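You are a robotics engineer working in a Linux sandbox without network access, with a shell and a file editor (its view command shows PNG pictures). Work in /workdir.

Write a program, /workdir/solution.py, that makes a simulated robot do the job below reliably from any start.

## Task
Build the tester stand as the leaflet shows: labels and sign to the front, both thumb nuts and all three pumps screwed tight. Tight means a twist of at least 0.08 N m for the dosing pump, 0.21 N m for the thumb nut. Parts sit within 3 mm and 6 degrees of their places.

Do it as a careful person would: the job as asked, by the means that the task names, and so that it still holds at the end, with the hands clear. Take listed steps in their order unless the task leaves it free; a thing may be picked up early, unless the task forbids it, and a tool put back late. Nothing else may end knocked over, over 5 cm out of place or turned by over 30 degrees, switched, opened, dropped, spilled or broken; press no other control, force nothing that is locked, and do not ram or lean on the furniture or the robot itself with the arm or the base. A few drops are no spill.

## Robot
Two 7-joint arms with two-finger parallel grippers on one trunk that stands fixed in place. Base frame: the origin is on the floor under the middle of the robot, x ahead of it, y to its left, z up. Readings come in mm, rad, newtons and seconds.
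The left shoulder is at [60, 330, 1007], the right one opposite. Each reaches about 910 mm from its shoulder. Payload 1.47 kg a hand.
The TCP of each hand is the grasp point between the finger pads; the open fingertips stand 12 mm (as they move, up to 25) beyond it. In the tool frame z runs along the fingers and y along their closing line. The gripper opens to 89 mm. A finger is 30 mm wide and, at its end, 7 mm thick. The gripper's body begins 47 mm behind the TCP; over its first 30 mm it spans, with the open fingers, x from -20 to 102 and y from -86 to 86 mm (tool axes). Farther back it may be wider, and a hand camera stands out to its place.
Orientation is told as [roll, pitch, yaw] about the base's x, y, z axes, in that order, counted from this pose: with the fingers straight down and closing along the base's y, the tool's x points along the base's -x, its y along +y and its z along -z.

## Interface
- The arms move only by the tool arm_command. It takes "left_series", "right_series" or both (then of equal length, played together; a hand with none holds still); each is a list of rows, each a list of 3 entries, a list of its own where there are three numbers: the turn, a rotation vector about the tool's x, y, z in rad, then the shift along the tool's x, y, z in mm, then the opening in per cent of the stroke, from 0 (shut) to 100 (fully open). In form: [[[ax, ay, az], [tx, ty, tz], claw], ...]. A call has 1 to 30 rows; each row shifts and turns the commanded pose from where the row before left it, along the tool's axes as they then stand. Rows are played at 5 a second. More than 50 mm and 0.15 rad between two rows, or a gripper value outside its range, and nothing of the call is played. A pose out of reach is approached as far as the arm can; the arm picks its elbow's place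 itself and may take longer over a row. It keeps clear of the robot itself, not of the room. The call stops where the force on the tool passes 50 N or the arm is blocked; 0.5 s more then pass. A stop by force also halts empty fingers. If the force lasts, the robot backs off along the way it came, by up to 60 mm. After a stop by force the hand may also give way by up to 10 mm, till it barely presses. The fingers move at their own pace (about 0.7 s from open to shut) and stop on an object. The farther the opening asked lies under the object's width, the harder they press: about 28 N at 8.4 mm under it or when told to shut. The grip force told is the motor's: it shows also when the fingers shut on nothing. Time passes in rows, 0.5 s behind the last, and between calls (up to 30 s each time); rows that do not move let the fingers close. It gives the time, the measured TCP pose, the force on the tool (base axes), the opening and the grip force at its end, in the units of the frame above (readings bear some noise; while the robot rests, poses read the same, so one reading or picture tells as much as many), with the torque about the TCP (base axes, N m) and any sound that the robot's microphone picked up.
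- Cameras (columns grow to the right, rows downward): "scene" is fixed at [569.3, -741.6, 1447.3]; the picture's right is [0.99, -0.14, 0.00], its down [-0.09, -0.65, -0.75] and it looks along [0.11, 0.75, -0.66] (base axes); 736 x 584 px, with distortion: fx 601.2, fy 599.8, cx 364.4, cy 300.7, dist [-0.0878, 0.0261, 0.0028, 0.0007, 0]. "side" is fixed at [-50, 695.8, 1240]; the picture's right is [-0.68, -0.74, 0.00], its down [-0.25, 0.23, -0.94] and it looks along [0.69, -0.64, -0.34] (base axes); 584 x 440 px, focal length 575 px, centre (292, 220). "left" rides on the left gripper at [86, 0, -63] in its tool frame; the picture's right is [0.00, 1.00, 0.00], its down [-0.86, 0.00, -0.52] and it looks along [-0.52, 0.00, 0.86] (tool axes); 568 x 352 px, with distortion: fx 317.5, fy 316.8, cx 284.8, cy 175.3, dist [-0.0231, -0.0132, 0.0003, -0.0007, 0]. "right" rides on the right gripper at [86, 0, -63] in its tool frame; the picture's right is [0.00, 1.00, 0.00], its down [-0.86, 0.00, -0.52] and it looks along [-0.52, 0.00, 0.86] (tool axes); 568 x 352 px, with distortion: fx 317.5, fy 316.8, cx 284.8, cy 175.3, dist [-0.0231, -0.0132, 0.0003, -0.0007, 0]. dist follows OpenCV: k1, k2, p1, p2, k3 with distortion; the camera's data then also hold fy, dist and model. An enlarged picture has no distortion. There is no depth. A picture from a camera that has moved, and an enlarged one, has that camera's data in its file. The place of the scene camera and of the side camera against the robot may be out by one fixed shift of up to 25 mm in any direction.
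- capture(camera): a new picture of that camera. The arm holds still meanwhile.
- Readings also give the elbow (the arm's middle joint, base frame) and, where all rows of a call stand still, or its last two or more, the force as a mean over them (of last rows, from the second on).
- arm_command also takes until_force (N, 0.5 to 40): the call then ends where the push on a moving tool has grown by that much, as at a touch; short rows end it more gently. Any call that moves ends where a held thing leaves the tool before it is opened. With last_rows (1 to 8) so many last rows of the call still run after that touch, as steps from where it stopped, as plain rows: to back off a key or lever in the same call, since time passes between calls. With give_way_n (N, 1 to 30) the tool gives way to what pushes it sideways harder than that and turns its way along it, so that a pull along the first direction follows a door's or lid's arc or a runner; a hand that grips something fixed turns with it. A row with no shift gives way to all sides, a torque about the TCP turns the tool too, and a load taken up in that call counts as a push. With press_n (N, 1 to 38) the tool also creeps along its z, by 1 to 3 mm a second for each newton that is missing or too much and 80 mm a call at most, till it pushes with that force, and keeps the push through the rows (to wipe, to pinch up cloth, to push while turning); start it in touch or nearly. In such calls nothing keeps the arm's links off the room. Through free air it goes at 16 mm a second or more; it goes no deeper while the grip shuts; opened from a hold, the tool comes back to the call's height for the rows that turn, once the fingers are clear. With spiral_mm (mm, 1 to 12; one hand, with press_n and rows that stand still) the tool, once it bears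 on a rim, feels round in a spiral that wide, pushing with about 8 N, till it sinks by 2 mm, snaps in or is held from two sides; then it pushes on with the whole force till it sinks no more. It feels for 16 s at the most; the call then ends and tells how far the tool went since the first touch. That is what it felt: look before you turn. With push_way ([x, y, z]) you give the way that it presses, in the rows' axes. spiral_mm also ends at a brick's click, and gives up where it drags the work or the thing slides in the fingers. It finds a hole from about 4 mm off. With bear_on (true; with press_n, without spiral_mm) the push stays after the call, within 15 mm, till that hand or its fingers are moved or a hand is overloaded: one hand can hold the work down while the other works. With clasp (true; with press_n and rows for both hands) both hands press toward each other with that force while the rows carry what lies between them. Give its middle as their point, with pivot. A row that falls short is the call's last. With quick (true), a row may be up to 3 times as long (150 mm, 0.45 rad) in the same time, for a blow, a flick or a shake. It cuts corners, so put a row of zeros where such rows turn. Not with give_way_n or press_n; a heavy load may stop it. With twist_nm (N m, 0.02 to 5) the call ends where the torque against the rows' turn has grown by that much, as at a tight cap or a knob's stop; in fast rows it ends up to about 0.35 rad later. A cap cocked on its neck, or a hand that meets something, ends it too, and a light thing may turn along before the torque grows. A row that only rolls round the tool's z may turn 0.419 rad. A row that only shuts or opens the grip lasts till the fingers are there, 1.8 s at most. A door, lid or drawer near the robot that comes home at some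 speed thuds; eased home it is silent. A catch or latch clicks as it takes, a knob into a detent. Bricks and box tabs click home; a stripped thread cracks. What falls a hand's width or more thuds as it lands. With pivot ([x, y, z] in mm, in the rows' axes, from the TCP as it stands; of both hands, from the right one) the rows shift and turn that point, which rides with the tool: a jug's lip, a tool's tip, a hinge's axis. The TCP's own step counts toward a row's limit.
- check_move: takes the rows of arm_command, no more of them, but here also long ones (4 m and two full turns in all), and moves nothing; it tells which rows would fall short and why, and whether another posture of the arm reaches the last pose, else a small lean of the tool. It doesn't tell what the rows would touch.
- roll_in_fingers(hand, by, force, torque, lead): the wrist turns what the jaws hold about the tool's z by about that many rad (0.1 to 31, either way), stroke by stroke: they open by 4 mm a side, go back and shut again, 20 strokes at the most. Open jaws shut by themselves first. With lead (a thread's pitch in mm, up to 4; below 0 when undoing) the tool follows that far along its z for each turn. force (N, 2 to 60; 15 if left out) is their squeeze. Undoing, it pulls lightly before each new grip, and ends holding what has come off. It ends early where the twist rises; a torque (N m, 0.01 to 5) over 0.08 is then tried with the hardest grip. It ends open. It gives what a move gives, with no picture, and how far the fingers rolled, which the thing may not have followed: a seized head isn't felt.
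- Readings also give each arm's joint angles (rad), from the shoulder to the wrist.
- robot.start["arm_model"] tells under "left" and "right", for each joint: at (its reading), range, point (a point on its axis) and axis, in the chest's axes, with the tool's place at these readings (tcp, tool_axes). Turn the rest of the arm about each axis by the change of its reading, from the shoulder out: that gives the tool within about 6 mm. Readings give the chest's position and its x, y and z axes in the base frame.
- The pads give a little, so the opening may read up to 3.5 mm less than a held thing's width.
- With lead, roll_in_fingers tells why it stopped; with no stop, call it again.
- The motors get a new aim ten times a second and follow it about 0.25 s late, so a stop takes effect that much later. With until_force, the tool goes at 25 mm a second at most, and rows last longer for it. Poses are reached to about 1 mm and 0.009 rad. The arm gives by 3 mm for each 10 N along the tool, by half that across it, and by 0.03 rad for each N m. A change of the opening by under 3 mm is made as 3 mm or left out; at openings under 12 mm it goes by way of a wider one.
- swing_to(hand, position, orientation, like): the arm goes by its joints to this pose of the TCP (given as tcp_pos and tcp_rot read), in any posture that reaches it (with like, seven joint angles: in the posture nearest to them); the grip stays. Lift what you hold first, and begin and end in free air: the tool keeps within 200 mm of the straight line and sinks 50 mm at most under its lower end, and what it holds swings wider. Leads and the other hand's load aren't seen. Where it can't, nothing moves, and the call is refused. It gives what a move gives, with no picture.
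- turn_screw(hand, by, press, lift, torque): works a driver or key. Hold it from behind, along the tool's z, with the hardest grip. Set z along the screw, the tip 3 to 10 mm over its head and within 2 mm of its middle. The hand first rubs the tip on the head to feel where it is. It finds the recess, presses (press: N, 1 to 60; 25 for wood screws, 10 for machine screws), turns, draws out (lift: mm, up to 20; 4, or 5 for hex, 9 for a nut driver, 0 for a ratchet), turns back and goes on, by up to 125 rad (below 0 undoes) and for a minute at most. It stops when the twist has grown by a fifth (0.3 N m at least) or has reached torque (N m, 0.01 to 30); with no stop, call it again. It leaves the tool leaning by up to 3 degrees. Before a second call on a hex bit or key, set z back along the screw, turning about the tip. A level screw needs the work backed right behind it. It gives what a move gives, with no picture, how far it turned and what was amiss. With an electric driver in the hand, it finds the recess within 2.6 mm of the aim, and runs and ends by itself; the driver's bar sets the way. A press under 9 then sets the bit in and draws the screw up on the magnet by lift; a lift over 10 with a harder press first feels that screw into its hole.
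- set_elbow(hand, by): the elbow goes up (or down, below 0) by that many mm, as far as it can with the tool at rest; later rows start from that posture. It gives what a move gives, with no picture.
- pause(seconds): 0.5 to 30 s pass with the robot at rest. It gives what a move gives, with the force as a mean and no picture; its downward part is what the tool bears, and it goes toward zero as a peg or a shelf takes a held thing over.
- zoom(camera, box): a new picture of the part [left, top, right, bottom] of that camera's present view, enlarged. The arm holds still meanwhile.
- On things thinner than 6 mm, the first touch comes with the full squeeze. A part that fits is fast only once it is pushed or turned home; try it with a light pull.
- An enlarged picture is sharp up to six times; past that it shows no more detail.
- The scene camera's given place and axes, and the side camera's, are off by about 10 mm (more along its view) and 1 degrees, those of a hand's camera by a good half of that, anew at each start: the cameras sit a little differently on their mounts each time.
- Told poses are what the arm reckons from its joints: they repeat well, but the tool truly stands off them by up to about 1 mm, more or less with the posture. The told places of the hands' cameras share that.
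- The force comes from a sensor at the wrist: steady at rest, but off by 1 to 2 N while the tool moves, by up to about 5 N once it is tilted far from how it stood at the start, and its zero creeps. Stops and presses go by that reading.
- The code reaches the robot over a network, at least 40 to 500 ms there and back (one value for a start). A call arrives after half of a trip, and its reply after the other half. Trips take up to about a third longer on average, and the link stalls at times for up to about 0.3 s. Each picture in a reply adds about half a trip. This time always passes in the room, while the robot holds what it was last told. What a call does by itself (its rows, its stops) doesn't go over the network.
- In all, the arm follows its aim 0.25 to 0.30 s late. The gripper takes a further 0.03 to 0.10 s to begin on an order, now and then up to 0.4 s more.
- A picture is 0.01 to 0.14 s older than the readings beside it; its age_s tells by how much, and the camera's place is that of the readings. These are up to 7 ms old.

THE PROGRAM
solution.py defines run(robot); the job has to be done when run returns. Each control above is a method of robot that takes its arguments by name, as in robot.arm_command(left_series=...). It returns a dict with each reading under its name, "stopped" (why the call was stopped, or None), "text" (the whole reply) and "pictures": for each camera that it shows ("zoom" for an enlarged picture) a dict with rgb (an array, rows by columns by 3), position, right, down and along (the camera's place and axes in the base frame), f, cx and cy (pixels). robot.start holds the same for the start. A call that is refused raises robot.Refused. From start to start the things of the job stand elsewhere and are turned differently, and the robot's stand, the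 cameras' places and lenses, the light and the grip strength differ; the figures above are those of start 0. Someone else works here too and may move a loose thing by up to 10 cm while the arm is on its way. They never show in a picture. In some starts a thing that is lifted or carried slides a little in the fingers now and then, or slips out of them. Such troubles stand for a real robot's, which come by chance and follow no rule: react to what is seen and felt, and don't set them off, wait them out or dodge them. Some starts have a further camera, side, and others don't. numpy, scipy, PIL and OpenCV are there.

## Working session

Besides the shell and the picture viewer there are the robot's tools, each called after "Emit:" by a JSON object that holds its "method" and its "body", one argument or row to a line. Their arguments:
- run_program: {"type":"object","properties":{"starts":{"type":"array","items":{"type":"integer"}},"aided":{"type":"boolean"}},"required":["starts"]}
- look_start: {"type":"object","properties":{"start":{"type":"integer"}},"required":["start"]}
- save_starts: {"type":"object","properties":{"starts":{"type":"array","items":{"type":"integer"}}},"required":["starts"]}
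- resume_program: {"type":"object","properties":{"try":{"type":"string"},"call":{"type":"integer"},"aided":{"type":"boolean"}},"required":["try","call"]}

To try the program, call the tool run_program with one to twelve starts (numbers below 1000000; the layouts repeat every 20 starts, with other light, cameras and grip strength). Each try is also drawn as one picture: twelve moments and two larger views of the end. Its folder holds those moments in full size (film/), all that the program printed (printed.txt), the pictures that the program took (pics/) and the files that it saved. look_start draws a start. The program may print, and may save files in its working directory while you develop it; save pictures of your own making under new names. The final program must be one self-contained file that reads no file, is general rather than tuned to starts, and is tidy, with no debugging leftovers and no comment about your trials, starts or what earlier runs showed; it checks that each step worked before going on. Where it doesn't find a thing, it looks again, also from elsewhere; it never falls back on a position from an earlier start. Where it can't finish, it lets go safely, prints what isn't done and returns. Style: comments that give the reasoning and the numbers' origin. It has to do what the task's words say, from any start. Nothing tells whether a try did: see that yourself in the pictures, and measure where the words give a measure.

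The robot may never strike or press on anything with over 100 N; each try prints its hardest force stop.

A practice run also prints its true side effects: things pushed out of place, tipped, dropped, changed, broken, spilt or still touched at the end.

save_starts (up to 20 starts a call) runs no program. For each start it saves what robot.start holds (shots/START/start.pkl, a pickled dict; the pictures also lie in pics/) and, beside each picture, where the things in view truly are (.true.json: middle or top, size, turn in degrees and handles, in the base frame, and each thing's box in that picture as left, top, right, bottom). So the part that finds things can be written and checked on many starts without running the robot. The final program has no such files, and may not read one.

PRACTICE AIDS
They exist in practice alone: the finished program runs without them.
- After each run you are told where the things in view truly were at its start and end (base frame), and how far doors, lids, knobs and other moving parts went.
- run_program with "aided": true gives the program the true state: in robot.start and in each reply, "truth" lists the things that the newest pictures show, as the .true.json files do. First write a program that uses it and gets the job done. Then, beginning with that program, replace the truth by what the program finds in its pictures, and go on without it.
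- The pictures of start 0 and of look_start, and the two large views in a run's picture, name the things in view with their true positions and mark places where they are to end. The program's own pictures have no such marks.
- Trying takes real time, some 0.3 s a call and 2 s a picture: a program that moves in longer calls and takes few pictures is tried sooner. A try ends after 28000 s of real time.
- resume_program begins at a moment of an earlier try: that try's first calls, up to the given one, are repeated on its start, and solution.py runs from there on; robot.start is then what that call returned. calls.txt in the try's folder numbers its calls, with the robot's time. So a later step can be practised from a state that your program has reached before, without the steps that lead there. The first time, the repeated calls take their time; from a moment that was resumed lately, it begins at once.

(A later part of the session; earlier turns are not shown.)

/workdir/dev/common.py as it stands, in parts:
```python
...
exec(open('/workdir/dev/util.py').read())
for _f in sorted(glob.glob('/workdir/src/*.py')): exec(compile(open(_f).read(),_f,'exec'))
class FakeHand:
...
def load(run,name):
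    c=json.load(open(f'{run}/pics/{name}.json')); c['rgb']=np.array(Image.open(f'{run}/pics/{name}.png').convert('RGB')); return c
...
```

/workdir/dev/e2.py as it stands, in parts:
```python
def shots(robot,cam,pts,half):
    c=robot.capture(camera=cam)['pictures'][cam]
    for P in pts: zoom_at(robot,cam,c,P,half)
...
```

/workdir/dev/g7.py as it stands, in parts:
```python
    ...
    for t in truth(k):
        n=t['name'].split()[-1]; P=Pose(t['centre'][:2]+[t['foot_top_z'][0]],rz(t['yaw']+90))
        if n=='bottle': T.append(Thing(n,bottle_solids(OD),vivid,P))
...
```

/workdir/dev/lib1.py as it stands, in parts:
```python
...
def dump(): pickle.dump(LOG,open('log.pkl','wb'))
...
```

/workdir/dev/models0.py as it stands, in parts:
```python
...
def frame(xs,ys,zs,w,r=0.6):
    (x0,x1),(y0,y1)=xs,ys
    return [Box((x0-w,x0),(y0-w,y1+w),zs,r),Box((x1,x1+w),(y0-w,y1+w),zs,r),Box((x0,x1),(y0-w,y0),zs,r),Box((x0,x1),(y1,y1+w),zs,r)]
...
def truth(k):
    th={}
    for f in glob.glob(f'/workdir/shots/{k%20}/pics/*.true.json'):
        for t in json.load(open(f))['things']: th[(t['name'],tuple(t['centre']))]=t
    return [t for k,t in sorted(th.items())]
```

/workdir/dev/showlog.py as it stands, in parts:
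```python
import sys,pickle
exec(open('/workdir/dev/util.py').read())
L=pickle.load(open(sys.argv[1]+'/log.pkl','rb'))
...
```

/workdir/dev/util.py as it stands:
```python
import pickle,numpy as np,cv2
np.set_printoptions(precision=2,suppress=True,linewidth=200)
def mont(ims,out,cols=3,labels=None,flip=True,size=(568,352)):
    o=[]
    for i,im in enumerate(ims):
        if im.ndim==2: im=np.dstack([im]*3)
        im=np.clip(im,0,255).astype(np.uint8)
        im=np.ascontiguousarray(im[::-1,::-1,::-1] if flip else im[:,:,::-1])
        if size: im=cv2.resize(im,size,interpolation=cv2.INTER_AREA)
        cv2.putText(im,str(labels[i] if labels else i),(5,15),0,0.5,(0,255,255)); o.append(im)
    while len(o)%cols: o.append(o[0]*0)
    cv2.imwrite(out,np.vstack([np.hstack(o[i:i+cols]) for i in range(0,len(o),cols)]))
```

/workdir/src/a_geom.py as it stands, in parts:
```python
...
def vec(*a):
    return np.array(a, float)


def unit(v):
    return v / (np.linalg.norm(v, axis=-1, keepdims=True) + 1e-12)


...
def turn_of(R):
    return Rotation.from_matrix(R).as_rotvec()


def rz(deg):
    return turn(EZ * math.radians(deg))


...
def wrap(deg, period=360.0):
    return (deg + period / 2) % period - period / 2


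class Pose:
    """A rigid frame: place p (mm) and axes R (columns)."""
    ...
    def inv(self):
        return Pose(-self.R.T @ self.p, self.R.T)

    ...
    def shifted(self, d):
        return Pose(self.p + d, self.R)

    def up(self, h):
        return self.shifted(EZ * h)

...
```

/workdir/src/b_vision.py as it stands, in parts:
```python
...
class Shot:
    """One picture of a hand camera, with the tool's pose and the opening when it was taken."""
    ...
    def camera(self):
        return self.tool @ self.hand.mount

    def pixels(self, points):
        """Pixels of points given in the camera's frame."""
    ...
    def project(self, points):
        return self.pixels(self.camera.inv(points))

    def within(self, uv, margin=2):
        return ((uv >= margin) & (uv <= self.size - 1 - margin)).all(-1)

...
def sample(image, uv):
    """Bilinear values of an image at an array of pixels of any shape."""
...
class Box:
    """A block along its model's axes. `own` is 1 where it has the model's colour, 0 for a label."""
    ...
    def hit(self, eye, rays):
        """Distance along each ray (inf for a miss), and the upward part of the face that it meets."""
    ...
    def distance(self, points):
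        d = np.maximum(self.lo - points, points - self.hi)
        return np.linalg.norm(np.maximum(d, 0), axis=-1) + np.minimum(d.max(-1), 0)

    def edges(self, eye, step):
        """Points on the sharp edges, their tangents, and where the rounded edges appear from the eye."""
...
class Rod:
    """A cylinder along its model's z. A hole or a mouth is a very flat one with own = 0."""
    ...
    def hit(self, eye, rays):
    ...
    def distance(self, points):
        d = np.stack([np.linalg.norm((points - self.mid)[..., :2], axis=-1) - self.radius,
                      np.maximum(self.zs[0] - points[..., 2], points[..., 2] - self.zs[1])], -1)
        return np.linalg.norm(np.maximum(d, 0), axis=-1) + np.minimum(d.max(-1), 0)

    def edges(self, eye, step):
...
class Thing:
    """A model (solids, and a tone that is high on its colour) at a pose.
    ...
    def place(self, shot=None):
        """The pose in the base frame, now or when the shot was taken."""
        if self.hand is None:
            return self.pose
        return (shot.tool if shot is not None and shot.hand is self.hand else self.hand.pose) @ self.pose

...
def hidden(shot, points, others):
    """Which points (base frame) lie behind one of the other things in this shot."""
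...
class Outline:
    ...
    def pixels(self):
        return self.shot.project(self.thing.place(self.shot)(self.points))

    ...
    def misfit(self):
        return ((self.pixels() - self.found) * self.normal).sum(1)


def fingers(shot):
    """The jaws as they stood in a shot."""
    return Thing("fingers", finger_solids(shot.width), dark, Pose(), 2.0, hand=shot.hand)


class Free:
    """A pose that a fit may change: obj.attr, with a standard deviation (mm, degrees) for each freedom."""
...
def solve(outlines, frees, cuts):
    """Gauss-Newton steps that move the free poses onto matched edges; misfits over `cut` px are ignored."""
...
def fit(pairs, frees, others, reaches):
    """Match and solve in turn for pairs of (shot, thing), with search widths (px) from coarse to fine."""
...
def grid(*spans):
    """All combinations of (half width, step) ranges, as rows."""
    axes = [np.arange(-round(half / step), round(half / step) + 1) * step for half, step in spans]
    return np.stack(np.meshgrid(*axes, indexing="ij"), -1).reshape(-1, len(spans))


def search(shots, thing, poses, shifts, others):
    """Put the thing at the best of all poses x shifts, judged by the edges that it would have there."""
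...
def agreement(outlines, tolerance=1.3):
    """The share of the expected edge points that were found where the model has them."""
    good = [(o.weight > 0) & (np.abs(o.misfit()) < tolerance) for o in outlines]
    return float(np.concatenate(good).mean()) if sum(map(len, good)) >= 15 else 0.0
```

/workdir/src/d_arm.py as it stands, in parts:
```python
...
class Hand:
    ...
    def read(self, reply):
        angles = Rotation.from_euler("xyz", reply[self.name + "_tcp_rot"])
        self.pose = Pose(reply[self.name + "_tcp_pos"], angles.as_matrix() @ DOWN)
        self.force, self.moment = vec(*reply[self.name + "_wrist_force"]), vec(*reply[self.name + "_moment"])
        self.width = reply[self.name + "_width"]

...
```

```bash
cd /workdir && cat > src/c_parts.py <<'E'


# --------------------------------------------------------------------------------------------
# The parts. Sizes (mm) are measured on the kit. A model has its origin in the middle of the
# face that it stands on; in the finished stand all models have x to the back and z up.
# --------------------------------------------------------------------------------------------

# Tones are logarithms, so that a change of light or a colour cast shifts the bench's tone and a
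# part's by the same amount. The 10 grey levels that are added keep the grain of dark areas small.

def ratio(rgb, over, under):
    return np.log((rgb[..., over] + 10) / (rgb[..., under] + 10))


def dark(rgb):
    return -np.log(rgb.mean(-1) + 10)


def white(rgb):
    return np.log(rgb[..., 2] + 10)


def bluish(rgb):
    return ratio(rgb, 2, 1)


def green(rgb):
    return ratio(rgb, 1, 0)


def orange(rgb):
    return ratio(rgb, 0, 1)


def yellow(rgb):
    return ratio(rgb, 1, 2) - 2 * np.maximum(np.abs(ratio(rgb, 0, 1) - 0.2) - 0.25, 0)


def tip_reach(width):
    """How far the fingertips stand beyond the TCP. They swing on links of 55 mm: 12 open, 24 shut."""
    return 12 + math.sqrt(55 ** 2 - (35.5 - (88.8 - width) / 2) ** 2) - math.sqrt(55 ** 2 - 35.5 ** 2)


def finger_solids(width):
    """Pads, fingers, their backs and the knuckles, in the tool's frame."""
    tip, solids = tip_reach(width), []
    for s in (1, -1):
        y = width / 2 + 0.17
        solids += [Box((-15.6, 13), (s * y, s * (y + 2)), (tip - 36, tip - 1.3)),
                   Box((-15, 15), (s * (y + 2), s * (y + 6.9)), (tip - 38, tip - 2.5)),
                   Box((-10, 10), (s * (y + 3), s * (y + 12)), (tip - 60, tip - 7), drawn=False),
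                   Box((-17, 17), (s * (y + 2), s * (y + 20)), (tip - 75, tip - 36), drawn=False)]
    return solids


def walls(x, y, half_x, half_y, top, thickness=3.5):
    """The four walls round a pocket of the base."""
    xs, ys, zs = (x - half_x, x + half_x), (y - half_y, y + half_y), (12, top)
    long = (ys[0] - thickness, ys[1] + thickness)
    return [Box((xs[0] - thickness, xs[0]), long, zs, 0.6), Box((xs[1], xs[1] + thickness), long, zs, 0.6),
            Box(xs, (ys[0] - thickness, ys[0]), zs, 0.6), Box(xs, (ys[1], ys[1] + thickness), zs, 0.6)]


ROW = 10.0              # x of the row of pockets and posts in the base
POCKETS = {"yellow": 72.0, "green": 0.0, "orange": -72.0}     # their y, in the leaflet's order of colours
STUDS = (-126.0, 126.0)
FLOOR, SHOULDER, STUD_TOP = 14.0, 96.0, 123.0       # heights of the pockets' floors, the plate's seat, the studs


class Part(Thing):
    """A part of the kit. Its colour lies `contrast` (from, to) above the bench's in its tone."""

    contrast = (0.0, 9.0)
    period = 360            # degrees after which its outline repeats
    fixture = 0.0           # height above the bench at which it is laid out


class Base(Part):
    contrast = (0.3, 9.0)

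    def __init__(self):
        solids = [Box((-68, 68), (-145, 145), (3.3, 13.4), 1.0)]
        solids += walls(-41.2, 0, 18.7, 95.6, 20) + walls(57.1, 0, 2.33, 80.2, 29.8)
        for y in POCKETS.values():
            solids += walls(9.9, y, 22.46, 22.46, 36)
        for y in STUDS:
            solids += [Rod(ROW, y, 7.8, (12, SHOULDER), drawn=False), Rod(ROW, y, 4, (SHOULDER, STUD_TOP), drawn=False)]
        super().__init__("base", solids, white, creases=True)


class Tray(Part):
    contrast, period = (0.5, 9.0), 180

    def __init__(self):
        super().__init__("drip tray", [Box((-18, 18), (-95, 95), (0, 18), 2.0)], dark)


class Bottle(Part):
    contrast, period = (0.55, 9.0), 90

    def __init__(self, colour, tone):
        self.label = Box((-21.75, -21.7), (-16.9, 16.9), (25.6, 70.9), own=0)
        solids = [Box((-21.7, 21.7), (-21.7, 21.7), (0, 81.3), 2.5), Rod(0, 0, 10.45, (80, 104)),
                  Rod(0, 0, 7.5, (104, 104.05), own=0, drawn=False), self.label]
        super().__init__(colour + " bottle", solids, tone)


class Plate(Part):
    contrast, period, fixture = (0.13, 0.65), 180, 16.0

    def __init__(self):
        holes = [Rod(0, y, 12.7, (5, 5.05), own=0) for y in POCKETS.values()]
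        holes += [Rod(0, y, 4.8, (5, 5.05), own=0) for y in STUDS]
        super().__init__("locking plate", [Box((-23.8, 23.8), (-139.9, 139.9), (0, 5), 0.3)] + holes, bluish)


class Nut(Part):
    contrast, period = (0.45, 9.0), 0

    def __init__(self, name):
        solids = [Rod(0, 0, 13.76, (5.2, 17)), Rod(0, 0, 9, (0, 5.2)), Rod(0, 0, 3.75, (17, 17.05), own=0)]
        super().__init__(name, solids, yellow, step=2.0)


class Pump(Part):
    """Its origin is under the collar; the nozzle points along -x."""

    contrast, fixture = (0.5, 9.0), 92.0

    def __init__(self, name):
        solids = [Rod(0, 0, 15.5, (0, 16), 1.0), Rod(0, 0, 4.8, (15, 27.7)), Rod(0, 0, 11.7, (26.7, 38), 1.5),
                  Box((-28.4, 0), (-3.8, 3.8), (31, 37), 1.0),
                  Rod(0, 0, 5.5, (-18, 0), own=0, drawn=False), Rod(0, 0, 2, (-78, 0), own=0, drawn=False)]
        super().__init__(name, solids, dark, step=2.0)


class Sign(Part):
    contrast, period, fixture = (0.5, 9.0), 180, 6.0

    def __init__(self):
        super().__init__("sign", [Box((-2, 2), (-80, 80), (0, 190), 0.5)], bluish)
E
cat > dev/com2.py <<'E'
import sys,json,glob,time,pickle
exec(open('/workdir/dev/util.py').read())
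for _f in sorted(glob.glob('/workdir/src/*.py')): exec(compile(open(_f).read(),_f,'exec'))
class FakeHand:
    def __init__(s,name):
        s.name=name; s.width=88.8; s.side=1 if name=='left' else -1
        a=math.radians(31.144)
        s.told_mount=Pose([86.2,0,-62.4],np.array([[0,1,0],[-math.cos(a),0,-math.sin(a)],[-math.sin(a),0,math.cos(a)]]).T); s.mount=s.told_mount; s.pose=Pose()
def mstr(H): return '%s %s'%(H.mount.p-H.told_mount.p,np.degrees(turn_of(H.mount.R@H.told_mount.R.T)))
def loadlog(f):
    H={n:FakeHand(n) for n in ('left','right')}; out=[]
    for tag,n,p,R,w,c in pickle.load(open(f,'rb')):
        H[n].width=w; H[n].pose=Pose(p,R); s=Shot(c,H[n]); s.tag=tag; out.append(s)
    return H,out
def truth(k):
    th={}
    for f in glob.glob(f'/workdir/shots/{k%20}/pics/*.true.json'):
        for t in json.load(open(f))['things']: th[(t['name'],tuple(t['centre']))]=t
    T=[t for k,t in sorted(th.items())]; out=[]
    bs=sorted([t for t in T if 'bottle' in t['name']],key=lambda t:t['centre'][1])
    def P(t): return Pose(t['centre'][:2]+[t['foot_top_z'][0]],rz(t['yaw']+90))
    for t,(c,f) in zip(bs,(('orange',orange),('yellow',yellow),('green',green))):
        o=Bottle(c,f); o.pose=P(t); out.append(o)
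    for t in T:
        n=t['name'].split()[-1]
        o={'plate':Plate,'tray':Tray,'sign':Sign,'nut':lambda:Nut('nut'),'pump':lambda:Pump('pump')}.get(n,lambda:None)()
        if o: o.pose=P(t).shifted([7,0,78] if n=='pump' else [0,0,0]); out.append(o)
    b=Base(); b.pose=Pose([700,0,740])
    return [b]+out
def draw(shot,outs,sc=2,tol=1.3,im=None):
    if im is None: im=cv2.resize(np.clip(shot.rgb,0,255).astype(np.uint8),None,fx=sc,fy=sc,interpolation=cv2.INTER_CUBIC)
    for o in outs:
        if o.shot is not shot: continue
        ok=(o.weight>0)&(np.abs(o.misfit())<tol) if hasattr(o,'weight') else np.ones(len(o.points),bool)
        for p,g in zip(o.pixels(),ok):
            cv2.circle(im,tuple(int(round(((v+.5)*sc-.5)*16)) for v in p),14,(0,255,255) if g else (255,0,0),-1,cv2.LINE_AA,4)
    return im
def wire(shot,thing,sc=3,col=(255,0,0)):
    im=cv2.resize(np.clip(shot.rgb,0,255).astype(np.uint8),None,fx=sc,fy=sc,interpolation=cv2.INTER_CUBIC)
    for th in (thing if isinstance(thing,list) else [thing]):
      pl=th.place(shot); eye=pl.inv(shot.camera.p)
      for s in th.solids:
        for sh,t,p in s.edges(eye,1.5):
            ok=th.hit(eye,unit(sh-eye))[0]>np.linalg.norm(sh-eye,axis=1)-1.5
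            ok&=shot.camera.inv(pl(p))[:,2]>20
            for q in shot.project(pl(p[ok])): cv2.circle(im,tuple(int(round(((np.clip(v,-999,2999)+.5)*sc-.5)*16)) for v in q),10,col,-1,cv2.LINE_AA,4)
    return im
RUNS=sorted(glob.glob('/workdir/runs/022_start*'))
def num(r): return int(r.split('start')[-1])
E
cat > /tmp/a.py <<'E'
exec(open('dev/com2.py').read())
ims=[]
for r in RUNS:
    H,S=loadlog(r+'/log.pkl')
    for h in H.values():
        ss=[s for s in S if s.hand is h]
        f=fingers(ss[0]); t=time.time()
        sc=search(ss,f,[Pose()],grid((12,1.5),(12,1.5),(12,3)),[])
        d=f.pose.p; h.mount=h.mount.shifted(-d)
        o=fit([(s,fingers(s)) for s in ss],[Free(h,'mount',[9,9,9,0,0,0])],[],[3,2,2])
        print(num(r),h.name,d,round(sc,2),mstr(h),round(agreement(o),2),round(time.time()-t,1))
E
python /tmp/a.py
```

```text
21 left [1.5 4.5 0. ] 0.75 [-0.69 -4.32 -1.31] [0. 0. 0.] 0.96 0.2
21 right [10.5  7.5  0. ] 0.73 [-10.33  -7.09   1.32] [0. 0. 0.] 0.92 0.2
26 left [ 4.5  0.  -6. ] 0.61 [-4.62 -0.19  7.45] [0. 0. 0.] 0.96 0.2
26 right [ 1.5  4.5 12. ] 0.87 [ -0.96  -4.85 -11.51] [0. 0. 0.] 0.93 0.2
30 left [-1.5  0.   9. ] 0.86 [ 1.75  0.46 -8.27] [0. 0. 0.] 0.95 0.2
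30 right [ 6. -3. -6.] 0.73 [-6.27  2.31  6.3 ] [0. 0. 0.] 0.9 0.2
31 left [ 0.  -1.5  6. ] 0.66 [-0.48  2.12 -4.61] [0. 0. 0.] 0.96 0.2
31 right [ 0.  -1.5  6. ] 0.85 [-0.18  1.37 -7.35] [0. 0. 0.] 0.94 0.2
32 left [-3. -3. 12.] 0.82 [  2.75   2.41 -11.14] [0. 0. 0.] 0.97 0.2
32 right [ 0.   1.5 12. ] 0.87 [  0.22  -1.99 -12.65] [0. 0. 0.] 0.95 0.2
33 left [ 6. -3.  0.] 0.87 [-6.44  3.02 -0.52] [0. 0. 0.] 0.9 0.2
33 right [-3. -3.  9.] 0.7 [ 3.27  3.57 -7.98] [0. 0. 0.] 0.95 0.2
34 left [3.  4.5 3. ] 0.74 [-3.07 -4.21 -4.3 ] [0. 0. 0.] 0.94 0.2
34 right [-4.5  6.  12. ] 0.9 [  3.6   -5.62 -11.7 ] [0. 0. 0.] 0.94 0.2
35 left [ 7.5  3.  -9. ] 0.54 [-6.94 -2.51 10.35] [0. 0. 0.] 0.93 0.2
35 right [ 4.5  1.5 -3. ] 0.68 [-4.11 -2.22  2.04] [0. 0. 0.] 0.96 0.2
36 left [-4.5  1.5 12. ] 0.6 [  3.8   -1.25 -14.76] [0. 0. 0.] 0.96 0.2
36 right [ 9.  -4.5  0. ] 0.91 [-8.72  4.94  0.12] [0. 0. 0.] 0.95 0.2
37 left [-4.5 -1.5  0. ] 0.63 [4.4  1.13 1.56] [0. 0. 0.] 0.97 0.2
37 right [-1.5  0.  -9. ] 0.5 [ 0.7  -0.61 10.14] [0. 0. 0.] 0.89 0.2
38 left [ 3.   1.5 -6. ] 0.84 [-3.46 -1.58  6.02] [0. 0. 0.] 0.95 0.2
38 right [-3.  -1.5 -3. ] 0.78 [3.1  1.01 2.79] [0. 0. 0.] 0.92 0.2
39 left [-1.5 -1.5  6. ] 0.85 [ 1.15  2.12 -5.41] [0. 0. 0.] 0.97 0.2
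39 right [-4.5  1.5  3. ] 0.8 [ 5.15 -1.58 -4.3 ] [0. 0. 0.] 0.74 0.2
```

```bash
cd /workdir && cat > src/e_find.py <<'E'


# --------------------------------------------------------------------------------------------
# Finding parts in pictures
# --------------------------------------------------------------------------------------------

CELL = 3.0                                                  # mm to a cell of the top view
TOP_VIEW = np.stack(np.meshgrid(np.arange(470, 870, CELL), np.arange(-630, 631, CELL), indexing="ij"), -1)
SURE = 0.5              # share of a part's expected edges that must be found for it to count as seen


def at_height(xy, z):
    return np.concatenate([xy, np.full(xy.shape[:-1] + (1,), float(z))], -1)


def covered(shot, things):
    """Mask of the pixels that these things take up in a shot."""
    mask = np.zeros(shot.rgb.shape[:2], np.uint8)
    for thing in things:
        for solid in thing.solids:
            corners = (solid.lo + solid.hi) / 2 + (solid.hi - solid.lo + 2) / 2 * grid(*[(1, 1)] * 3)
            seen = shot.camera.inv(thing.place(shot)(corners))
            if seen[:, 2].min() > 5:
                cv2.fillConvexPoly(mask, cv2.convexHull(np.clip(shot.pixels(seen), -5e3, 5e3).astype(np.int32)), 1)
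    return mask > 0


def likeness(shot, part, bench):
    """For each pixel, from 0 to 1, how much it has the part's colour. Most of the bench in view is bare."""
    tone = part.tone(cv2.GaussianBlur(shot.rgb, (0, 0), 1.0)).astype(np.float32)
    uv = shot.project(at_height(TOP_VIEW[12::4, ::4], bench))
    above = tone - np.median(sample(tone, uv[shot.within(uv)]))
    return np.clip(np.minimum(above - part.contrast[0], part.contrast[1] - above) / 0.15 + 0.5, 0, 1)


def candidates(shots, part, stances, others, bench):
    """Poses at which the part's colour fills its cross-sections and ends round them, the best first.

    A stance is a pose that gives the height and the axes. The pictures are laid out as top views at
    three heights within the part, and its cross-sections at these heights are slid over them.
    """
    layers = []
    for shot in shots:
        free = ~covered(shot, [fingers(shot)] + [o for o in others if o.tone is part.tone])
        layers.append(np.dstack([likeness(shot, part, bench) * free, free]).astype(np.float32))
    own = Thing(part.name, [s for s in part.solids if s.own])
    body, found = surface(own.solids, 6.0), []
    for stance in stances:
        radius = np.linalg.norm((body @ stance.R.T)[:, :2], axis=1).max()
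        heights = np.quantile((body @ stance.R.T)[:, 2], [0.2, 0.5, 0.8])
        views = np.zeros((3,) + TOP_VIEW.shape, np.float32)
        for view, height in zip(views, heights):
            for shot, layer in zip(shots, layers):
                uv = shot.project(at_height(TOP_VIEW, stance.p[2] + height))
                view += sample(layer, uv) * shot.within(uv)[..., None]
        cells = grid((radius + 10, CELL), (radius + 10, CELL))
        side = math.isqrt(len(cells))
        best, best_yaw = np.zeros(TOP_VIEW.shape[:2]), np.zeros(TOP_VIEW.shape[:2])
        for yaw in yaws_to_try(part, stance)[0]:
            own.pose = Pose(R=rz(yaw) @ stance.R)
            inside, around, area, rim = 0, 0, 0, 0
            for view, height in zip(views, heights):
                gap = own.distance(at_height(cells, height)).reshape(side, side)
                core, halo = np.float32(gap < 1), np.float32((gap > 4) & (gap < 10))
                inside = inside + cv2.filter2D(view, -1, core, borderType=cv2.BORDER_CONSTANT)
                around = around + cv2.filter2D(view, -1, halo, borderType=cv2.BORDER_CONSTANT)
                area, rim = area + core.sum(), rim + halo.sum()
            score = inside[..., 0] / np.maximum(inside[..., 1], 0.7 * area)
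            score -= 0.6 * around[..., 0] / np.maximum(around[..., 1], 0.3 * rim)
            best_yaw[score > best], best = yaw, np.maximum(best, score)
        for _ in range(4):
            cell = np.unravel_index(best.argmax(), best.shape)
            if best[cell] > 0.2:
                found.append((best[cell], Pose(vec(*TOP_VIEW[cell], stance.p[2]), rz(best_yaw[cell]) @ stance.R)))
            best[np.linalg.norm(TOP_VIEW - TOP_VIEW[cell], axis=-1) < 25] = 0
    return sorted(found, key=lambda f: -f[0])


def yaws_to_try(part, stance):
    """Yaws for the search by colour, and further turns from the best of those for the search by edges."""
    period = part.period if stance.tilt < 45 else 360
    length = np.abs(stance.R @ (part.hi - part.lo))[:2].max()
    if length > 80:
        return np.arange(-period / 2, period / 2, 5.0), np.linspace(-5, 5, 7)
    return [0.0], np.arange(-period / 2, period / 2, period / 20) if period else [0.0]


def surface(solids, spacing):
    """Points all over the faces of solids, about `spacing` apart."""
    out = []
    for solid in solids:
        axes = [np.linspace(a, b, math.ceil((b - a) / spacing) + 1) for a, b in zip(solid.lo, solid.hi)]
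        points = np.stack(np.meshgrid(*axes), -1).reshape(-1, 3)
        points = points[Box(*zip(solid.lo, solid.hi)).distance(points) > -1e-6]
        if isinstance(solid, Rod):
            way = (points - solid.mid)[:, :2]
            points[:, :2] = solid.mid[:2] + unit(way) * np.abs(way).max(1, keepdims=True)
        out.append(points)
    return np.concatenate(out)


def refine(shots, part, others, spread=(3, 3, 0.5, 0, 0, 4), reaches=(3, 2, 2)):
    """Fit the part's pose to its edges, from where it is thought to be. Gives the share of edges found."""
    return agreement(fit([(s, part) for s in shots], [Free(part, "pose", spread)], others, reaches))


def home_in(shots, part, pose, turns, others, span=7.5):
    """Search the edges within `span` mm of a pose and at these turns from it, then fit."""
    poses = [Pose(pose.p, rz(yaw) @ pose.R) for yaw in turns]
    search(shots, part, poses, grid((span, 1.5), (span, 1.5), (0, 1)), others)
    return refine(shots, part, others)


def find(shots, part, stances, others, bench):
    """Look for a part all over the bench. Sets its pose, or leaves it as it was if the part isn't seen."""
    best, best_pose = 0.0, part.pose
    for fill, pose in candidates(shots, part, stances, others, bench)[:4]:
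        if fill + 1 > best:
            share = home_in(shots, part, pose, yaws_to_try(part, pose)[1], others)
            if share > SURE and fill + share > best:
                best, best_pose = fill + share, part.pose
    part.pose = best_pose
    return best > 0


def find_fingers(hand, shots):
    """Shift the camera's mount, which may be 15 mm off its told place, till the fingers fit the pictures."""
    jaws = fingers(shots[0])
    search(shots, jaws, [Pose()], grid((15, 1.5), (12, 1.5), (20, 2)), [])
    hand.mount = hand.mount.shifted(-jaws.pose.p)
    fit([(s, fingers(s)) for s in shots], [Free(hand, "mount", (9, 9, 9, 0, 0, 0))], [], (3, 2, 2))


def calibrate(hand, shots, base, others):
    """Fit the camera's mount and the base's pose to views of the base from several sides, and to the fingers."""
    rough, outlines = base.pose, []
    for shot in shots:
        # Each view is matched on its own first: a mount that is off by a degree moves the base by 5 mm,
        # which is more than the distance between its many parallel edges.
        home_in([shot], base, rough, np.linspace(-3, 3, 7), others, span=12)
        free = Free(base, "pose", (4, 4, 6, 1, 1, 2))
        views = fit([(shot, base), (shot, fingers(shot))], [free], others, (3, 2, 2))
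        outlines += views if agreement(views) > SURE else []
    base.pose = rough
    frees = [Free(hand, "mount", (5, 5, 5, 1, 1, 1)), Free(base, "pose", (9, 9, 9, 0, 0, 3))]
    if outlines:
        solve(outlines, frees, (30, 15, 8, 4, 2))
    pairs = [(shot, thing) for shot in shots for thing in (base, fingers(shot))]
    return agreement([o for o in fit(pairs, frees, others, (2, 1.5, 1.5)) if o.thing is base])
E
sed -i 's/grid((12,1.5),(12,1.5),(12,3))/X/' /tmp/a.py
cat > dev/v1.py <<'E'
exec(open('dev/com2.py').read())
M={}
for r in RUNS:
    H,S=loadlog(r+'/log.pkl'); T=truth(num(r))
    for h in H.values():
        ss=[s for s in S if s.hand is h]; t=time.time()
        find_fingers(h,ss); m0=h.mount
        bs=[s for s in ss if s.tag=='base']
        b=Base(); c=candidates(bs,b,[Pose([0,0,740])],[],740); t1=time.time()
        b.pose=c[0][1]
        a=calibrate(h,bs,b,[])
        print(num(r),h.name,round(c[0][0],2),c[0][1],b.pose,mstr(h),round(a,2),round(t1-t,1),round(time.time()-t1,1))
        M[num(r),h.name]=(h.mount.p,h.mount.R)
pickle.dump(M,open('dev/mounts2.pkl','wb'))
E
python dev/v1.py
```

```text
21 left 0.35 (698.0, -3.0, 740.0; yaw -180.0, tilt 0.0) (699.5, -1.1, 741.2; yaw 179.9, tilt 0.0) [-0.46 -3.8  -1.11] [ 0.05 -0.14  0.26] 0.42 7.7 1.2
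21 right 0.41 (698.0, 0.0, 740.0; yaw -180.0, tilt 0.0) (701.3, -0.8, 740.4; yaw 179.9, tilt 0.0) [-9.84 -5.97  1.68] [ 0.39 -0.39  0.36] 0.38 8.0 1.2
26 left 0.35 (698.0, 0.0, 740.0; yaw -180.0, tilt 0.0) (700.4, 0.5, 737.4; yaw 179.6, tilt 0.0) [-4.7  -0.04  7.47] [ 0.17  0.02 -0.06] 0.46 7.9 1.2
26 right 0.39 (698.0, 0.0, 740.0; yaw -180.0, tilt 0.0) (700.0, 0.2, 739.4; yaw 180.0, tilt 0.0) [ -0.8   -4.83 -11.39] [-0.17 -0.05  0.15] 0.54 7.9 1.2
30 left 0.34 (698.0, 0.0, 740.0; yaw -180.0, tilt 0.0) (699.5, -0.1, 739.8; yaw 179.9, tilt 0.0) [ 1.88  0.57 -8.22] [ 0.34 -0.02 -0.24] 0.5 8.2 1.3
30 right 0.38 (701.0, 0.0, 740.0; yaw -180.0, tilt 0.0) (699.5, -1.4, 739.6; yaw 179.9, tilt 0.0) [-5.84  1.76  6.79] [-0.3  -0.38 -0.07] 0.41 8.0 1.1
31 left 0.35 (701.0, 0.0, 740.0; yaw -180.0, tilt 0.0) (700.0, -1.8, 738.1; yaw 179.7, tilt 0.0) [-0.65  4.54 -4.5 ] [ 0.39 -0.01  1.03] 0.47 7.8 1.2
31 right 0.4 (698.0, 0.0, 740.0; yaw -180.0, tilt 0.0) (700.2, -0.1, 739.6; yaw -180.0, tilt 0.0) [-0.25  0.56 -7.51] [-0.5   0.08 -0.03] 0.51 7.9 1.2
32 left 0.33 (698.0, -3.0, 740.0; yaw -180.0, tilt 0.0) (699.8, -0.5, 739.7; yaw 179.9, tilt 0.0) [  2.02   3.37 -11.97] [0.21 0.58 0.34] 0.52 8.0 1.2
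32 right 0.41 (698.0, 0.0, 740.0; yaw -180.0, tilt 0.0) (699.7, -0.8, 738.8; yaw -180.0, tilt 0.0) [ -0.13  -3.19 -12.91] [-0.22  0.23 -0.47] 0.45 8.0 1.2
33 left 0.35 (701.0, -3.0, 740.0; yaw -180.0, tilt 0.0) (701.5, -1.3, 740.5; yaw 179.9, tilt 0.0) [-5.39  3.07  0.85] [-0.41 -1.05  0.39] 0.36 7.9 1.2
33 right 0.4 (701.0, 0.0, 740.0; yaw -180.0, tilt 0.0) (700.2, -0.2, 739.5; yaw -179.9, tilt 0.0) [ 3.39  3.3  -7.95] [-0.19 -0.03  0.01] 0.44 8.0 1.2
34 left 0.35 (701.0, -3.0, 740.0; yaw -180.0, tilt 0.0) (700.6, -1.5, 738.9; yaw 179.8, tilt 0.0) [-2.62 -3.81 -3.72] [-0.15 -0.33  0.37] 0.41 7.9 1.1
34 right 0.4 (698.0, 0.0, 740.0; yaw -180.0, tilt 0.0) (700.0, 0.1, 738.5; yaw -179.8, tilt 0.0) [  2.84  -6.69 -12.39] [-0.46  0.54 -0.19] 0.52 8.1 1.3
35 left 0.33 (698.0, -3.0, 740.0; yaw -180.0, tilt 0.0) (701.1, -0.8, 741.4; yaw 180.0, tilt 0.0) [-7.01 -2.31 10.28] [ 0.34  0.   -0.2 ] 0.36 7.6 1.2
35 right 0.4 (701.0, 0.0, 740.0; yaw -180.0, tilt 0.0) (700.4, -0.0, 739.9; yaw -179.9, tilt 0.0) [-3.73 -1.59  2.55] [ 0.09 -0.34  0.3 ] 0.5 7.8 1.1
36 left 0.36 (476.0, -156.0, 740.0; yaw 155.0, tilt 0.0) (474.5, -154.1, 739.9; yaw 154.1, tilt 0.0) [  3.93  -0.53 -14.66] [-0.04 -0.06  0.42] 0.19 7.3 1.0
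36 right 0.41 (698.0, 0.0, 740.0; yaw -180.0, tilt 0.0) (700.5, 0.9, 738.9; yaw -179.6, tilt 0.0) [-9.15  4.05 -0.45] [-0.38  0.38 -0.21] 0.47 7.0 1.2
37 left 0.33 (698.0, 0.0, 740.0; yaw -180.0, tilt 0.0) (699.5, 0.3, 738.9; yaw 179.9, tilt 0.0) [4.36 0.62 1.44] [-0.28  0.08 -0.04] 0.52 7.1 1.1
37 right 0.38 (698.0, 0.0, 740.0; yaw -180.0, tilt 0.0) (699.4, 1.0, 740.1; yaw -179.8, tilt 0.0) [ 0.58 -1.61  9.99] [ 0.04  0.08 -0.65] 0.44 7.1 1.0
38 left 0.35 (701.0, 0.0, 740.0; yaw -180.0, tilt 0.0) (700.8, 0.8, 740.6; yaw 180.0, tilt 0.0) [-3.92 -1.58  5.31] [ 0.24  0.45 -0.22] 0.42 7.2 1.0
38 right 0.37 (698.0, 0.0, 740.0; yaw -180.0, tilt 0.0) (700.1, -1.4, 739.5; yaw -179.9, tilt 0.0) [3.26 1.44 2.95] [ 0.32 -0.08 -0.04] 0.48 6.9 1.0
39 left 0.34 (698.0, -9.0, 740.0; yaw -180.0, tilt 0.0) (700.1, -0.3, 740.0; yaw -180.0, tilt 0.0) [ 1.3   2.2  -5.25] [ 0.16 -0.08 -0.09] 0.47 7.6 1.2
39 right 0.4 (698.0, 0.0, 740.0; yaw -180.0, tilt 0.0) (698.8, 1.4, 740.2; yaw -179.8, tilt 0.0) [ 3.97 -2.1  -4.53] [ 0.46  0.06 -0.77] 0.32 7.0 1.0
```

```bash
cd /workdir && python - <<'E'
s=open('src/e_find.py').read()
a=s.index("        cells = grid((radius + 10"); b=s.index("        for _ in range(4):\n            cell")
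s=s[:a]+'''        cells = grid((radius + 10, CELL), (radius + 10, CELL))
        side = math.isqrt(len(cells))
        own.pose = Pose(R=stance.R)
        gaps = np.array([own.distance(at_height(cells, height)).reshape(side, side) for height in heights])
        masks = np.dstack(list(gaps < 1) + [np.abs(gaps.min(0) - 7) < 3]).astype(np.float32)
        best, best_yaw = np.zeros(TOP_VIEW.shape[:2]), np.zeros(TOP_VIEW.shape[:2])
        for yaw in yaws_to_try(part, stance)[0]:
            turned = cv2.warpAffine(masks, cv2.getRotationMatrix2D((side // 2, side // 2), yaw, 1), (side, side))
            *cores, halo = cv2.split(turned)
            inside = sum(slide(view, core) for view, core in zip(views, cores))
            around = slide(views.mean(0), halo)
            score = inside[..., 0] / np.maximum(inside[..., 1], 0.7 * np.sum(cores))
            score -= 0.6 * around[..., 0] / np.maximum(around[..., 1], 0.3 * halo.sum())
            best_yaw[score > best], best = yaw, np.maximum(best, score)
'''+s[b:]
s=s.replace('''def candidates(shots''','''def slide(view, mask):
    return cv2.filter2D(view, -1, mask, borderType=cv2.BORDER_CONSTANT)


def candidates(shots''')
s=s.replace("np.arange(470, 870, CELL)","np.arange(497, 870, CELL)").replace("TOP_VIEW[12::4, ::4]","TOP_VIEW[4::4, ::4]")
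open('src/e_find.py','w').write(s)
s=open('src/c_parts.py').read()
s=s.replace('''class Base(Part):
    contrast = (0.3, 9.0)
''','''class Base(Part):
    contrast, period = (0.3, 9.0), 180
''')
open('src/c_parts.py','w').write(s)
E
python dev/v1.py
```

```text
21 left 0.47 (698.0, -3.0, 740.0; yaw -0.0, tilt 0.0) (699.4, -1.1, 741.1; yaw -0.2, tilt 0.0) [-0.42 -3.74 -1.11] [ 0.03 -0.14  0.3 ] 0.87 1.2 1.1
21 right 0.55 (698.0, 0.0, 740.0; yaw -0.0, tilt 0.0) (699.7, -0.4, 739.8; yaw -0.1, tilt 0.0) [-10.22  -6.27   1.18] [0.29 0.02 0.26] 0.86 1.1 1.1
26 left 0.47 (698.0, -3.0, 740.0; yaw -0.0, tilt 0.0) (699.7, 0.8, 738.6; yaw 0.2, tilt 0.0) [-4.56 -1.05  7.47] [ 0.07 -0.02 -0.6 ] 0.89 1.1 1.1
26 right 0.52 (698.0, 0.0, 740.0; yaw -0.0, tilt 0.0) (699.6, 0.2, 739.5; yaw -0.1, tilt 0.0) [ -0.74  -4.61 -11.5 ] [-0.16 -0.03  0.28] 0.94 1.1 1.1
30 left 0.46 (695.0, -3.0, 740.0; yaw -0.0, tilt 0.0) (699.3, -0.1, 740.0; yaw -0.2, tilt 0.0) [ 1.89  0.72 -8.18] [ 0.33 -0.03 -0.15] 0.91 1.1 1.1
30 right 0.49 (695.0, 0.0, 740.0; yaw -0.0, tilt 0.0) (699.3, -1.3, 739.6; yaw -0.0, tilt 0.0) [-5.83  1.76  6.78] [-0.31 -0.38 -0.06] 0.88 1.1 1.1
31 left 0.45 (695.0, -3.0, 740.0; yaw -0.0, tilt 0.0) (699.3, -0.4, 739.2; yaw -0.2, tilt 0.0) [-0.48  3.63 -4.49] [0.09 0.01 0.77] 0.9 1.1 1.1
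31 right 0.53 (698.0, 0.0, 740.0; yaw -0.0, tilt 0.0) (699.8, -0.2, 739.7; yaw -0.0, tilt 0.0) [-0.27  0.56 -7.54] [-0.49  0.13 -0.04] 0.93 1.1 1.1
32 left 0.43 (698.0, -3.0, 740.0; yaw -0.0, tilt 0.0) (699.5, -0.4, 739.9; yaw 0.0, tilt 0.0) [  2.06   3.11 -12.05] [0.21 0.59 0.19] 0.91 1.1 1.1
32 right 0.56 (698.0, 0.0, 740.0; yaw -0.0, tilt 0.0) (699.3, -0.8, 738.9; yaw -0.0, tilt 0.0) [ -0.1   -3.05 -12.98] [-0.21  0.25 -0.4 ] 0.87 1.1 1.1
33 left 0.46 (698.0, -3.0, 740.0; yaw -0.0, tilt 0.0) (699.3, -0.1, 738.8; yaw 0.0, tilt 0.0) [-6.05  2.49 -0.04] [-0.63 -0.38  0.24] 0.88 1.1 1.1
33 right 0.53 (698.0, 0.0, 740.0; yaw -0.0, tilt 0.0) (700.0, -0.2, 739.5; yaw 0.3, tilt 0.0) [ 3.43  3.14 -7.83] [-0.16 -0.04 -0.11] 0.92 1.1 1.2
34 left 0.45 (695.0, -6.0, 740.0; yaw -0.0, tilt 0.0) (700.1, -0.6, 739.2; yaw -0.2, tilt 0.0) [-2.55 -4.38 -3.67] [-0.39 -0.3   0.26] 0.9 1.3 1.2
34 right 0.52 (698.0, 0.0, 740.0; yaw -0.0, tilt 0.0) (699.4, 0.3, 739.4; yaw 0.1, tilt 0.0) [  2.95  -6.47 -12.39] [-0.45  0.53 -0.08] 0.9 1.3 1.2
35 left 0.44 (698.0, -3.0, 740.0; yaw -0.0, tilt 0.0) (699.9, -0.7, 739.7; yaw -0.4, tilt 0.0) [-7.11 -2.08  9.81] [0.24 0.37 0.08] 0.88 1.2 1.2
35 right 0.53 (698.0, 0.0, 740.0; yaw -0.0, tilt 0.0) (700.1, -0.0, 740.0; yaw 0.1, tilt 0.0) [-3.74 -1.49  2.47] [ 0.11 -0.3   0.34] 0.87 1.3 1.2
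36 left 0.47 (698.0, -6.0, 740.0; yaw -0.0, tilt 0.0) (699.8, 0.3, 739.5; yaw 0.1, tilt 0.0) [  3.66  -1.51 -15.01] [-0.25  0.15  0.07] 0.94 1.3 1.2
36 right 0.54 (698.0, 0.0, 740.0; yaw -0.0, tilt 0.0) (699.7, -0.4, 739.7; yaw 0.3, tilt 0.0) [-9.18  4.84 -0.43] [-0.02  0.46 -0.05] 0.93 1.2 1.2
37 left 0.43 (698.0, -6.0, 740.0; yaw -0.0, tilt 0.0) (699.4, 0.3, 738.9; yaw -0.2, tilt 0.0) [4.54 0.74 1.54] [-0.31  0.04  0.05] 0.92 1.3 1.2
37 right 0.51 (698.0, 0.0, 740.0; yaw -0.0, tilt 0.0) (699.2, 0.9, 740.0; yaw 0.2, tilt 0.0) [ 0.63 -1.62  9.99] [ 0.04  0.08 -0.66] 0.91 1.3 1.2
38 left 0.46 (698.0, 0.0, 740.0; yaw -0.0, tilt 0.0) (700.5, 0.8, 740.6; yaw 0.1, tilt 0.0) [-3.82 -1.9   5.24] [ 0.25  0.44 -0.43] 0.9 1.2 1.2
38 right 0.5 (698.0, 0.0, 740.0; yaw -0.0, tilt 0.0) (699.9, -1.4, 739.6; yaw 0.1, tilt 0.0) [3.37 1.59 2.92] [ 0.32 -0.08  0.05] 0.9 1.2 1.2
39 left 0.46 (698.0, -9.0, 740.0; yaw -0.0, tilt 0.0) (699.9, -0.3, 740.0; yaw 0.2, tilt 0.0) [ 1.34  1.85 -5.38] [ 0.14 -0.07 -0.28] 0.89 1.2 1.2
39 right 0.53 (698.0, 0.0, 740.0; yaw -0.0, tilt 0.0) (700.2, -0.7, 739.7; yaw 0.1, tilt 0.0) [ 3.54 -0.89 -5.4 ] [ 0.93  0.67 -0.53] 0.9 1.2 1.2
```

```bash
cd /workdir && cat >> src/e_find.py <<'E'


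def face_label(shots, bottle, others, bench):
    """Turn a bottle's model by quarter turns till its label is on the side that lacks the bottle's colour.

    Gives False if the pictures show neither the label nor all three bare sides.
    """
    mid, half = (bottle.label.lo + bottle.label.hi) / 2, (bottle.label.hi - bottle.label.lo) / 2
    patch, bare = mid + 0.7 * half * grid((0, 1), (1, 0.25), (1, 0.25)), np.full((len(shots), 4), np.nan)
    sides = [bottle.pose @ Pose(R=rz(90 * k)) for k in range(4)]
    for i, shot in enumerate(shots):
        colour = likeness(shot, bottle, bench)
        for k, side in enumerate(sides):
            points = side(patch)
            uv = shot.project(points)
            seen = shot.within(uv) & ~hidden(shot, points, [o for o in others if o is not bottle] + [fingers(shot)])
            if unit(shot.camera.p - side(mid)) @ -side.R[:, 0] > 0.2 and seen.mean() > 0.4:
                bare[i, k] = sample(colour, uv[seen]).mean()
    bare = np.array([np.nanmean(b) if np.isfinite(b).any() else np.nan for b in bare.T])
    choices = np.flatnonzero(bare < 0.5) if (bare < 0.5).any() else np.flatnonzero(np.isnan(bare))
    if len(choices) == 1:
        bottle.pose = sides[choices[0]]
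    return len(choices) == 1
E
cat > dev/v2.py <<'E'
exec(open('dev/com2.py').read())
M=pickle.load(open('dev/mounts2.pkl','rb'))
_h=home_in
def home_in(*a,**k):
    global last
    r=_h(*a,**k); last.append(round(r,2)); return r
for r in RUNS[int(sys.argv[1]):int(sys.argv[2])]:
    H,S=loadlog(r+'/log.pkl'); T=truth(num(r))
    for h in H.values(): h.mount=Pose(*M[num(r),h.name])
    ss=[s for s in S if s.tag!='base']+[S[2],S[6]]
    known=[T[0]]; print(num(r))
    for p in [Sign(),Bottle('orange',orange),Bottle('yellow',yellow),Bottle('green',green),Plate(),Tray(),Pump('pump'),Pump('pump'),Pump('pump'),Nut('nut'),Nut('nut')]:
        t=time.time(); last=[]
        ok=find(ss,p,[Pose([0,0,740+p.fixture])],known,740)
        if not ok: print('  MISSED',p.name,last); continue
        lab=face_label(ss,p,known,740) if isinstance(p,Bottle) else ''
        if lab: refine(ss,p,known)
        tt=min([q for q in T if q.name==p.name],key=lambda q:np.linalg.norm(q.pose.p-p.pose.p))
        print('  %-14s'%p.name,p.pose.p-tt.pose.p,round(wrap(p.pose.yaw-tt.pose.yaw),1) if p.period else '',lab,last,round(time.time()-t,1))
        known.append(p)
E
(python dev/v2.py 0 3 > /tmp/o1 &  python dev/v2.py 3 6 > /tmp/o2; wait; cat /tmp/o1 /tmp/o2)
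```

```text
21
  sign           [ 0.98 -0.6  -1.11] -0.2  [0.65, 0.24, 0.43, 0.52] 1.6
  orange bottle  [0.2  0.   0.83] 1.5 False [0.9] 0.5
  yellow bottle  [ 0.28 -0.09  1.09] -1.4 True [0.93] 0.5
  green bottle   [ 1.   -0.72 -0.22] -2.3 False [0.94] 0.5
  locking plate  [ 0.4  -0.71  0.39] -0.2  [0.92] 1.1
  drip tray      [ 1.11 -1.17 -1.27] -0.1  [0.73, 0.71, 0.71, 0.56] 1.9
  pump           [ 0.01 -1.03 -0.67] 0.7  [0.91, 1.0] 1.1
  pump           [ 0.1  -0.92 -0.61] 0.7  [0.91, 0.99] 1.1
  pump           [ 0.03 -0.94 -0.33] 0.3  [0.91] 0.7
  nut            [-0.93 -0.16  0.34]   [0.82, 0.78] 0.3
  nut            [ 0.45  0.15 -0.14]   [0.78] 0.2
26
  sign           [-0.31  1.26 -0.84] 0.0  [0.67, 0.49, 0.6, 0.54] 1.8
  orange bottle  [-0.82  0.83  0.75] -0.5 True [0.96] 0.6
  yellow bottle  [-0.55  0.09  0.63] -0.7 True [0.97] 0.6
  green bottle   [-0.47  0.75 -0.08] -0.3 False [0.96] 0.5
  locking plate  [-0.64  0.69 -0.42] 0.1  [0.92] 1.1
  drip tray      [ 0.48 -0.18 -1.1 ] -0.5  [0.73, 0.65, 0.58, 0.52] 2.1
  pump           [-0.24 -0.47 -0.39] 1.2  [1.0] 0.6
  pump           [ 0.06 -0.55 -0.42] 0.6  [0.91, 0.99] 1.2
  pump           [ 0.25 -0.45 -0.99] 1.1  [0.91] 0.7
  nut            [-0.19  0.78 -0.46]   [0.93, 0.93] 0.3
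  nut            [ 0.45  0.4  -0.1 ]   [0.93] 0.2
30
  sign           [ 0.33 -0.59  0.28] -0.5  [0.72, 0.32, 0.66, 0.54] 1.7
  orange bottle  [-0.26 -0.04  1.49] -0.5 True [0.93] 0.6
  yellow bottle  [0.96 0.03 1.12] -0.4 True [0.98] 0.6
  green bottle   [ 1.16 -0.07  0.36] -0.7 False [0.88] 0.5
  locking plate  [ 0.39 -0.44  0.75] -0.2  [0.86, 0.55, 0.56] 1.7
  drip tray      [ 0.49 -0.67 -1.4 ] 0.4  [0.85, 0.67, 0.74] 1.7
  pump           [-1.15 -1.21 -0.39] 0.7  [1.0] 0.6
  pump           [-0.55 -1.09 -0.93] 1.2  [0.99] 0.7
  pump           [-1.2  -1.15 -0.4 ] 1.1  [0.98] 0.6
  nut            [-0.6   0.29 -0.37]   [0.64, 0.84] 0.3
  nut            [-1.83 -0.5   0.21]   [0.64] 0.2
31
  sign           [ 0.47 -0.44 -0.52] -0.6  [0.66, 0.59, 0.41, 0.55] 1.6
  orange bottle  [-0.57 -0.27  0.74] -0.3 False [0.88] 0.5
  yellow bottle  [ 0.15 -0.17  0.22] 0.0 True [0.97] 0.5
  green bottle   [ 0.56  0.47 -0.98] 0.6 True [0.88] 0.6
  locking plate  [ 0.54 -0.2  -0.24] -0.2  [0.89] 1.1
  drip tray      [-1.41  0.66 -0.22] -0.3  [0.77, 0.61, 0.71, 0.56] 2.0
  pump           [-0.3  -0.25 -1.01] 1.6  [1.0] 0.5
  pump           [ 0.11 -0.37 -1.06] 1.5  [0.99, 0.86] 1.1
  pump           [ 0.16 -0.15 -1.01] 1.1  [0.86] 0.7
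  nut            [-0.86  0.5  -0.49]   [0.95] 0.2
  nut            [-1.09  0.5  -0.62]   [0.9] 0.2
32
  sign           [ 0.4  -0.67 -0.48] -0.5  [0.69, 0.29, 0.39, 0.64] 1.8
  orange bottle  [-0.01 -1.05  1.39] -2.1 True [0.93] 0.7
  yellow bottle  [ 0.29 -1.06  0.44] 0.1 True [0.96] 0.6
  green bottle   [ 0.58  0.38 -0.93] -0.3 True [0.85] 0.6
  locking plate  [ 0.5  -0.87 -0.4 ] -0.2  [0.88] 1.1
  drip tray      [-0.85 -0.74 -0.6 ] -0.3  [0.8, 0.62, 0.64, 0.5] 1.9
  pump           [-0.34 -0.43 -0.5 ] 0.2  [0.97, 1.0] 1.1
  pump           [-0.31 -0.49 -0.57] 1.5  [0.97] 0.7
  pump           [-0.65 -0.42 -0.53] 1.0  [0.98] 0.6
  nut            [-0.06 -0.14 -0.26]   [0.76, 0.71] 0.3
  nut            [-1.43 -0.59  0.08]   [0.71] 0.2
33
  sign           [ 0.15 -0.3  -1.58] -0.2  [0.58, 0.42, 0.51, 0.17] 1.7
  orange bottle  [-0.23 -0.54  0.03] 0.5 True [0.94] 0.6
  yellow bottle  [-0.62 -0.2  -0.27] 0.3 True [0.98] 0.6
  green bottle   [-0.26 -1.17 -0.79] -9.0 False [0.65, 0.33, 0.29, 0.29] 1.7
  locking plate  [-0.32 -0.5  -0.97] -0.1  [0.89] 1.1
  drip tray      [ 1.46 -0.19 -1.61] 0.8  [0.88, 0.72, 0.54] 1.7
  pump           [ 0.41  0.46 -0.57] 1.7  [1.0] 0.6
  pump           [ 0.29  0.25 -0.53] 2.0  [0.86, 0.98] 1.1
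  pump           [ 0.22  0.38 -0.57] 2.4  [0.86] 0.7
  nut            [ 0.6   0.46 -0.04]   [0.88, 0.9] 0.3
  nut            [-0.06 -0.5  -0.22]   [0.9] 0.2
```

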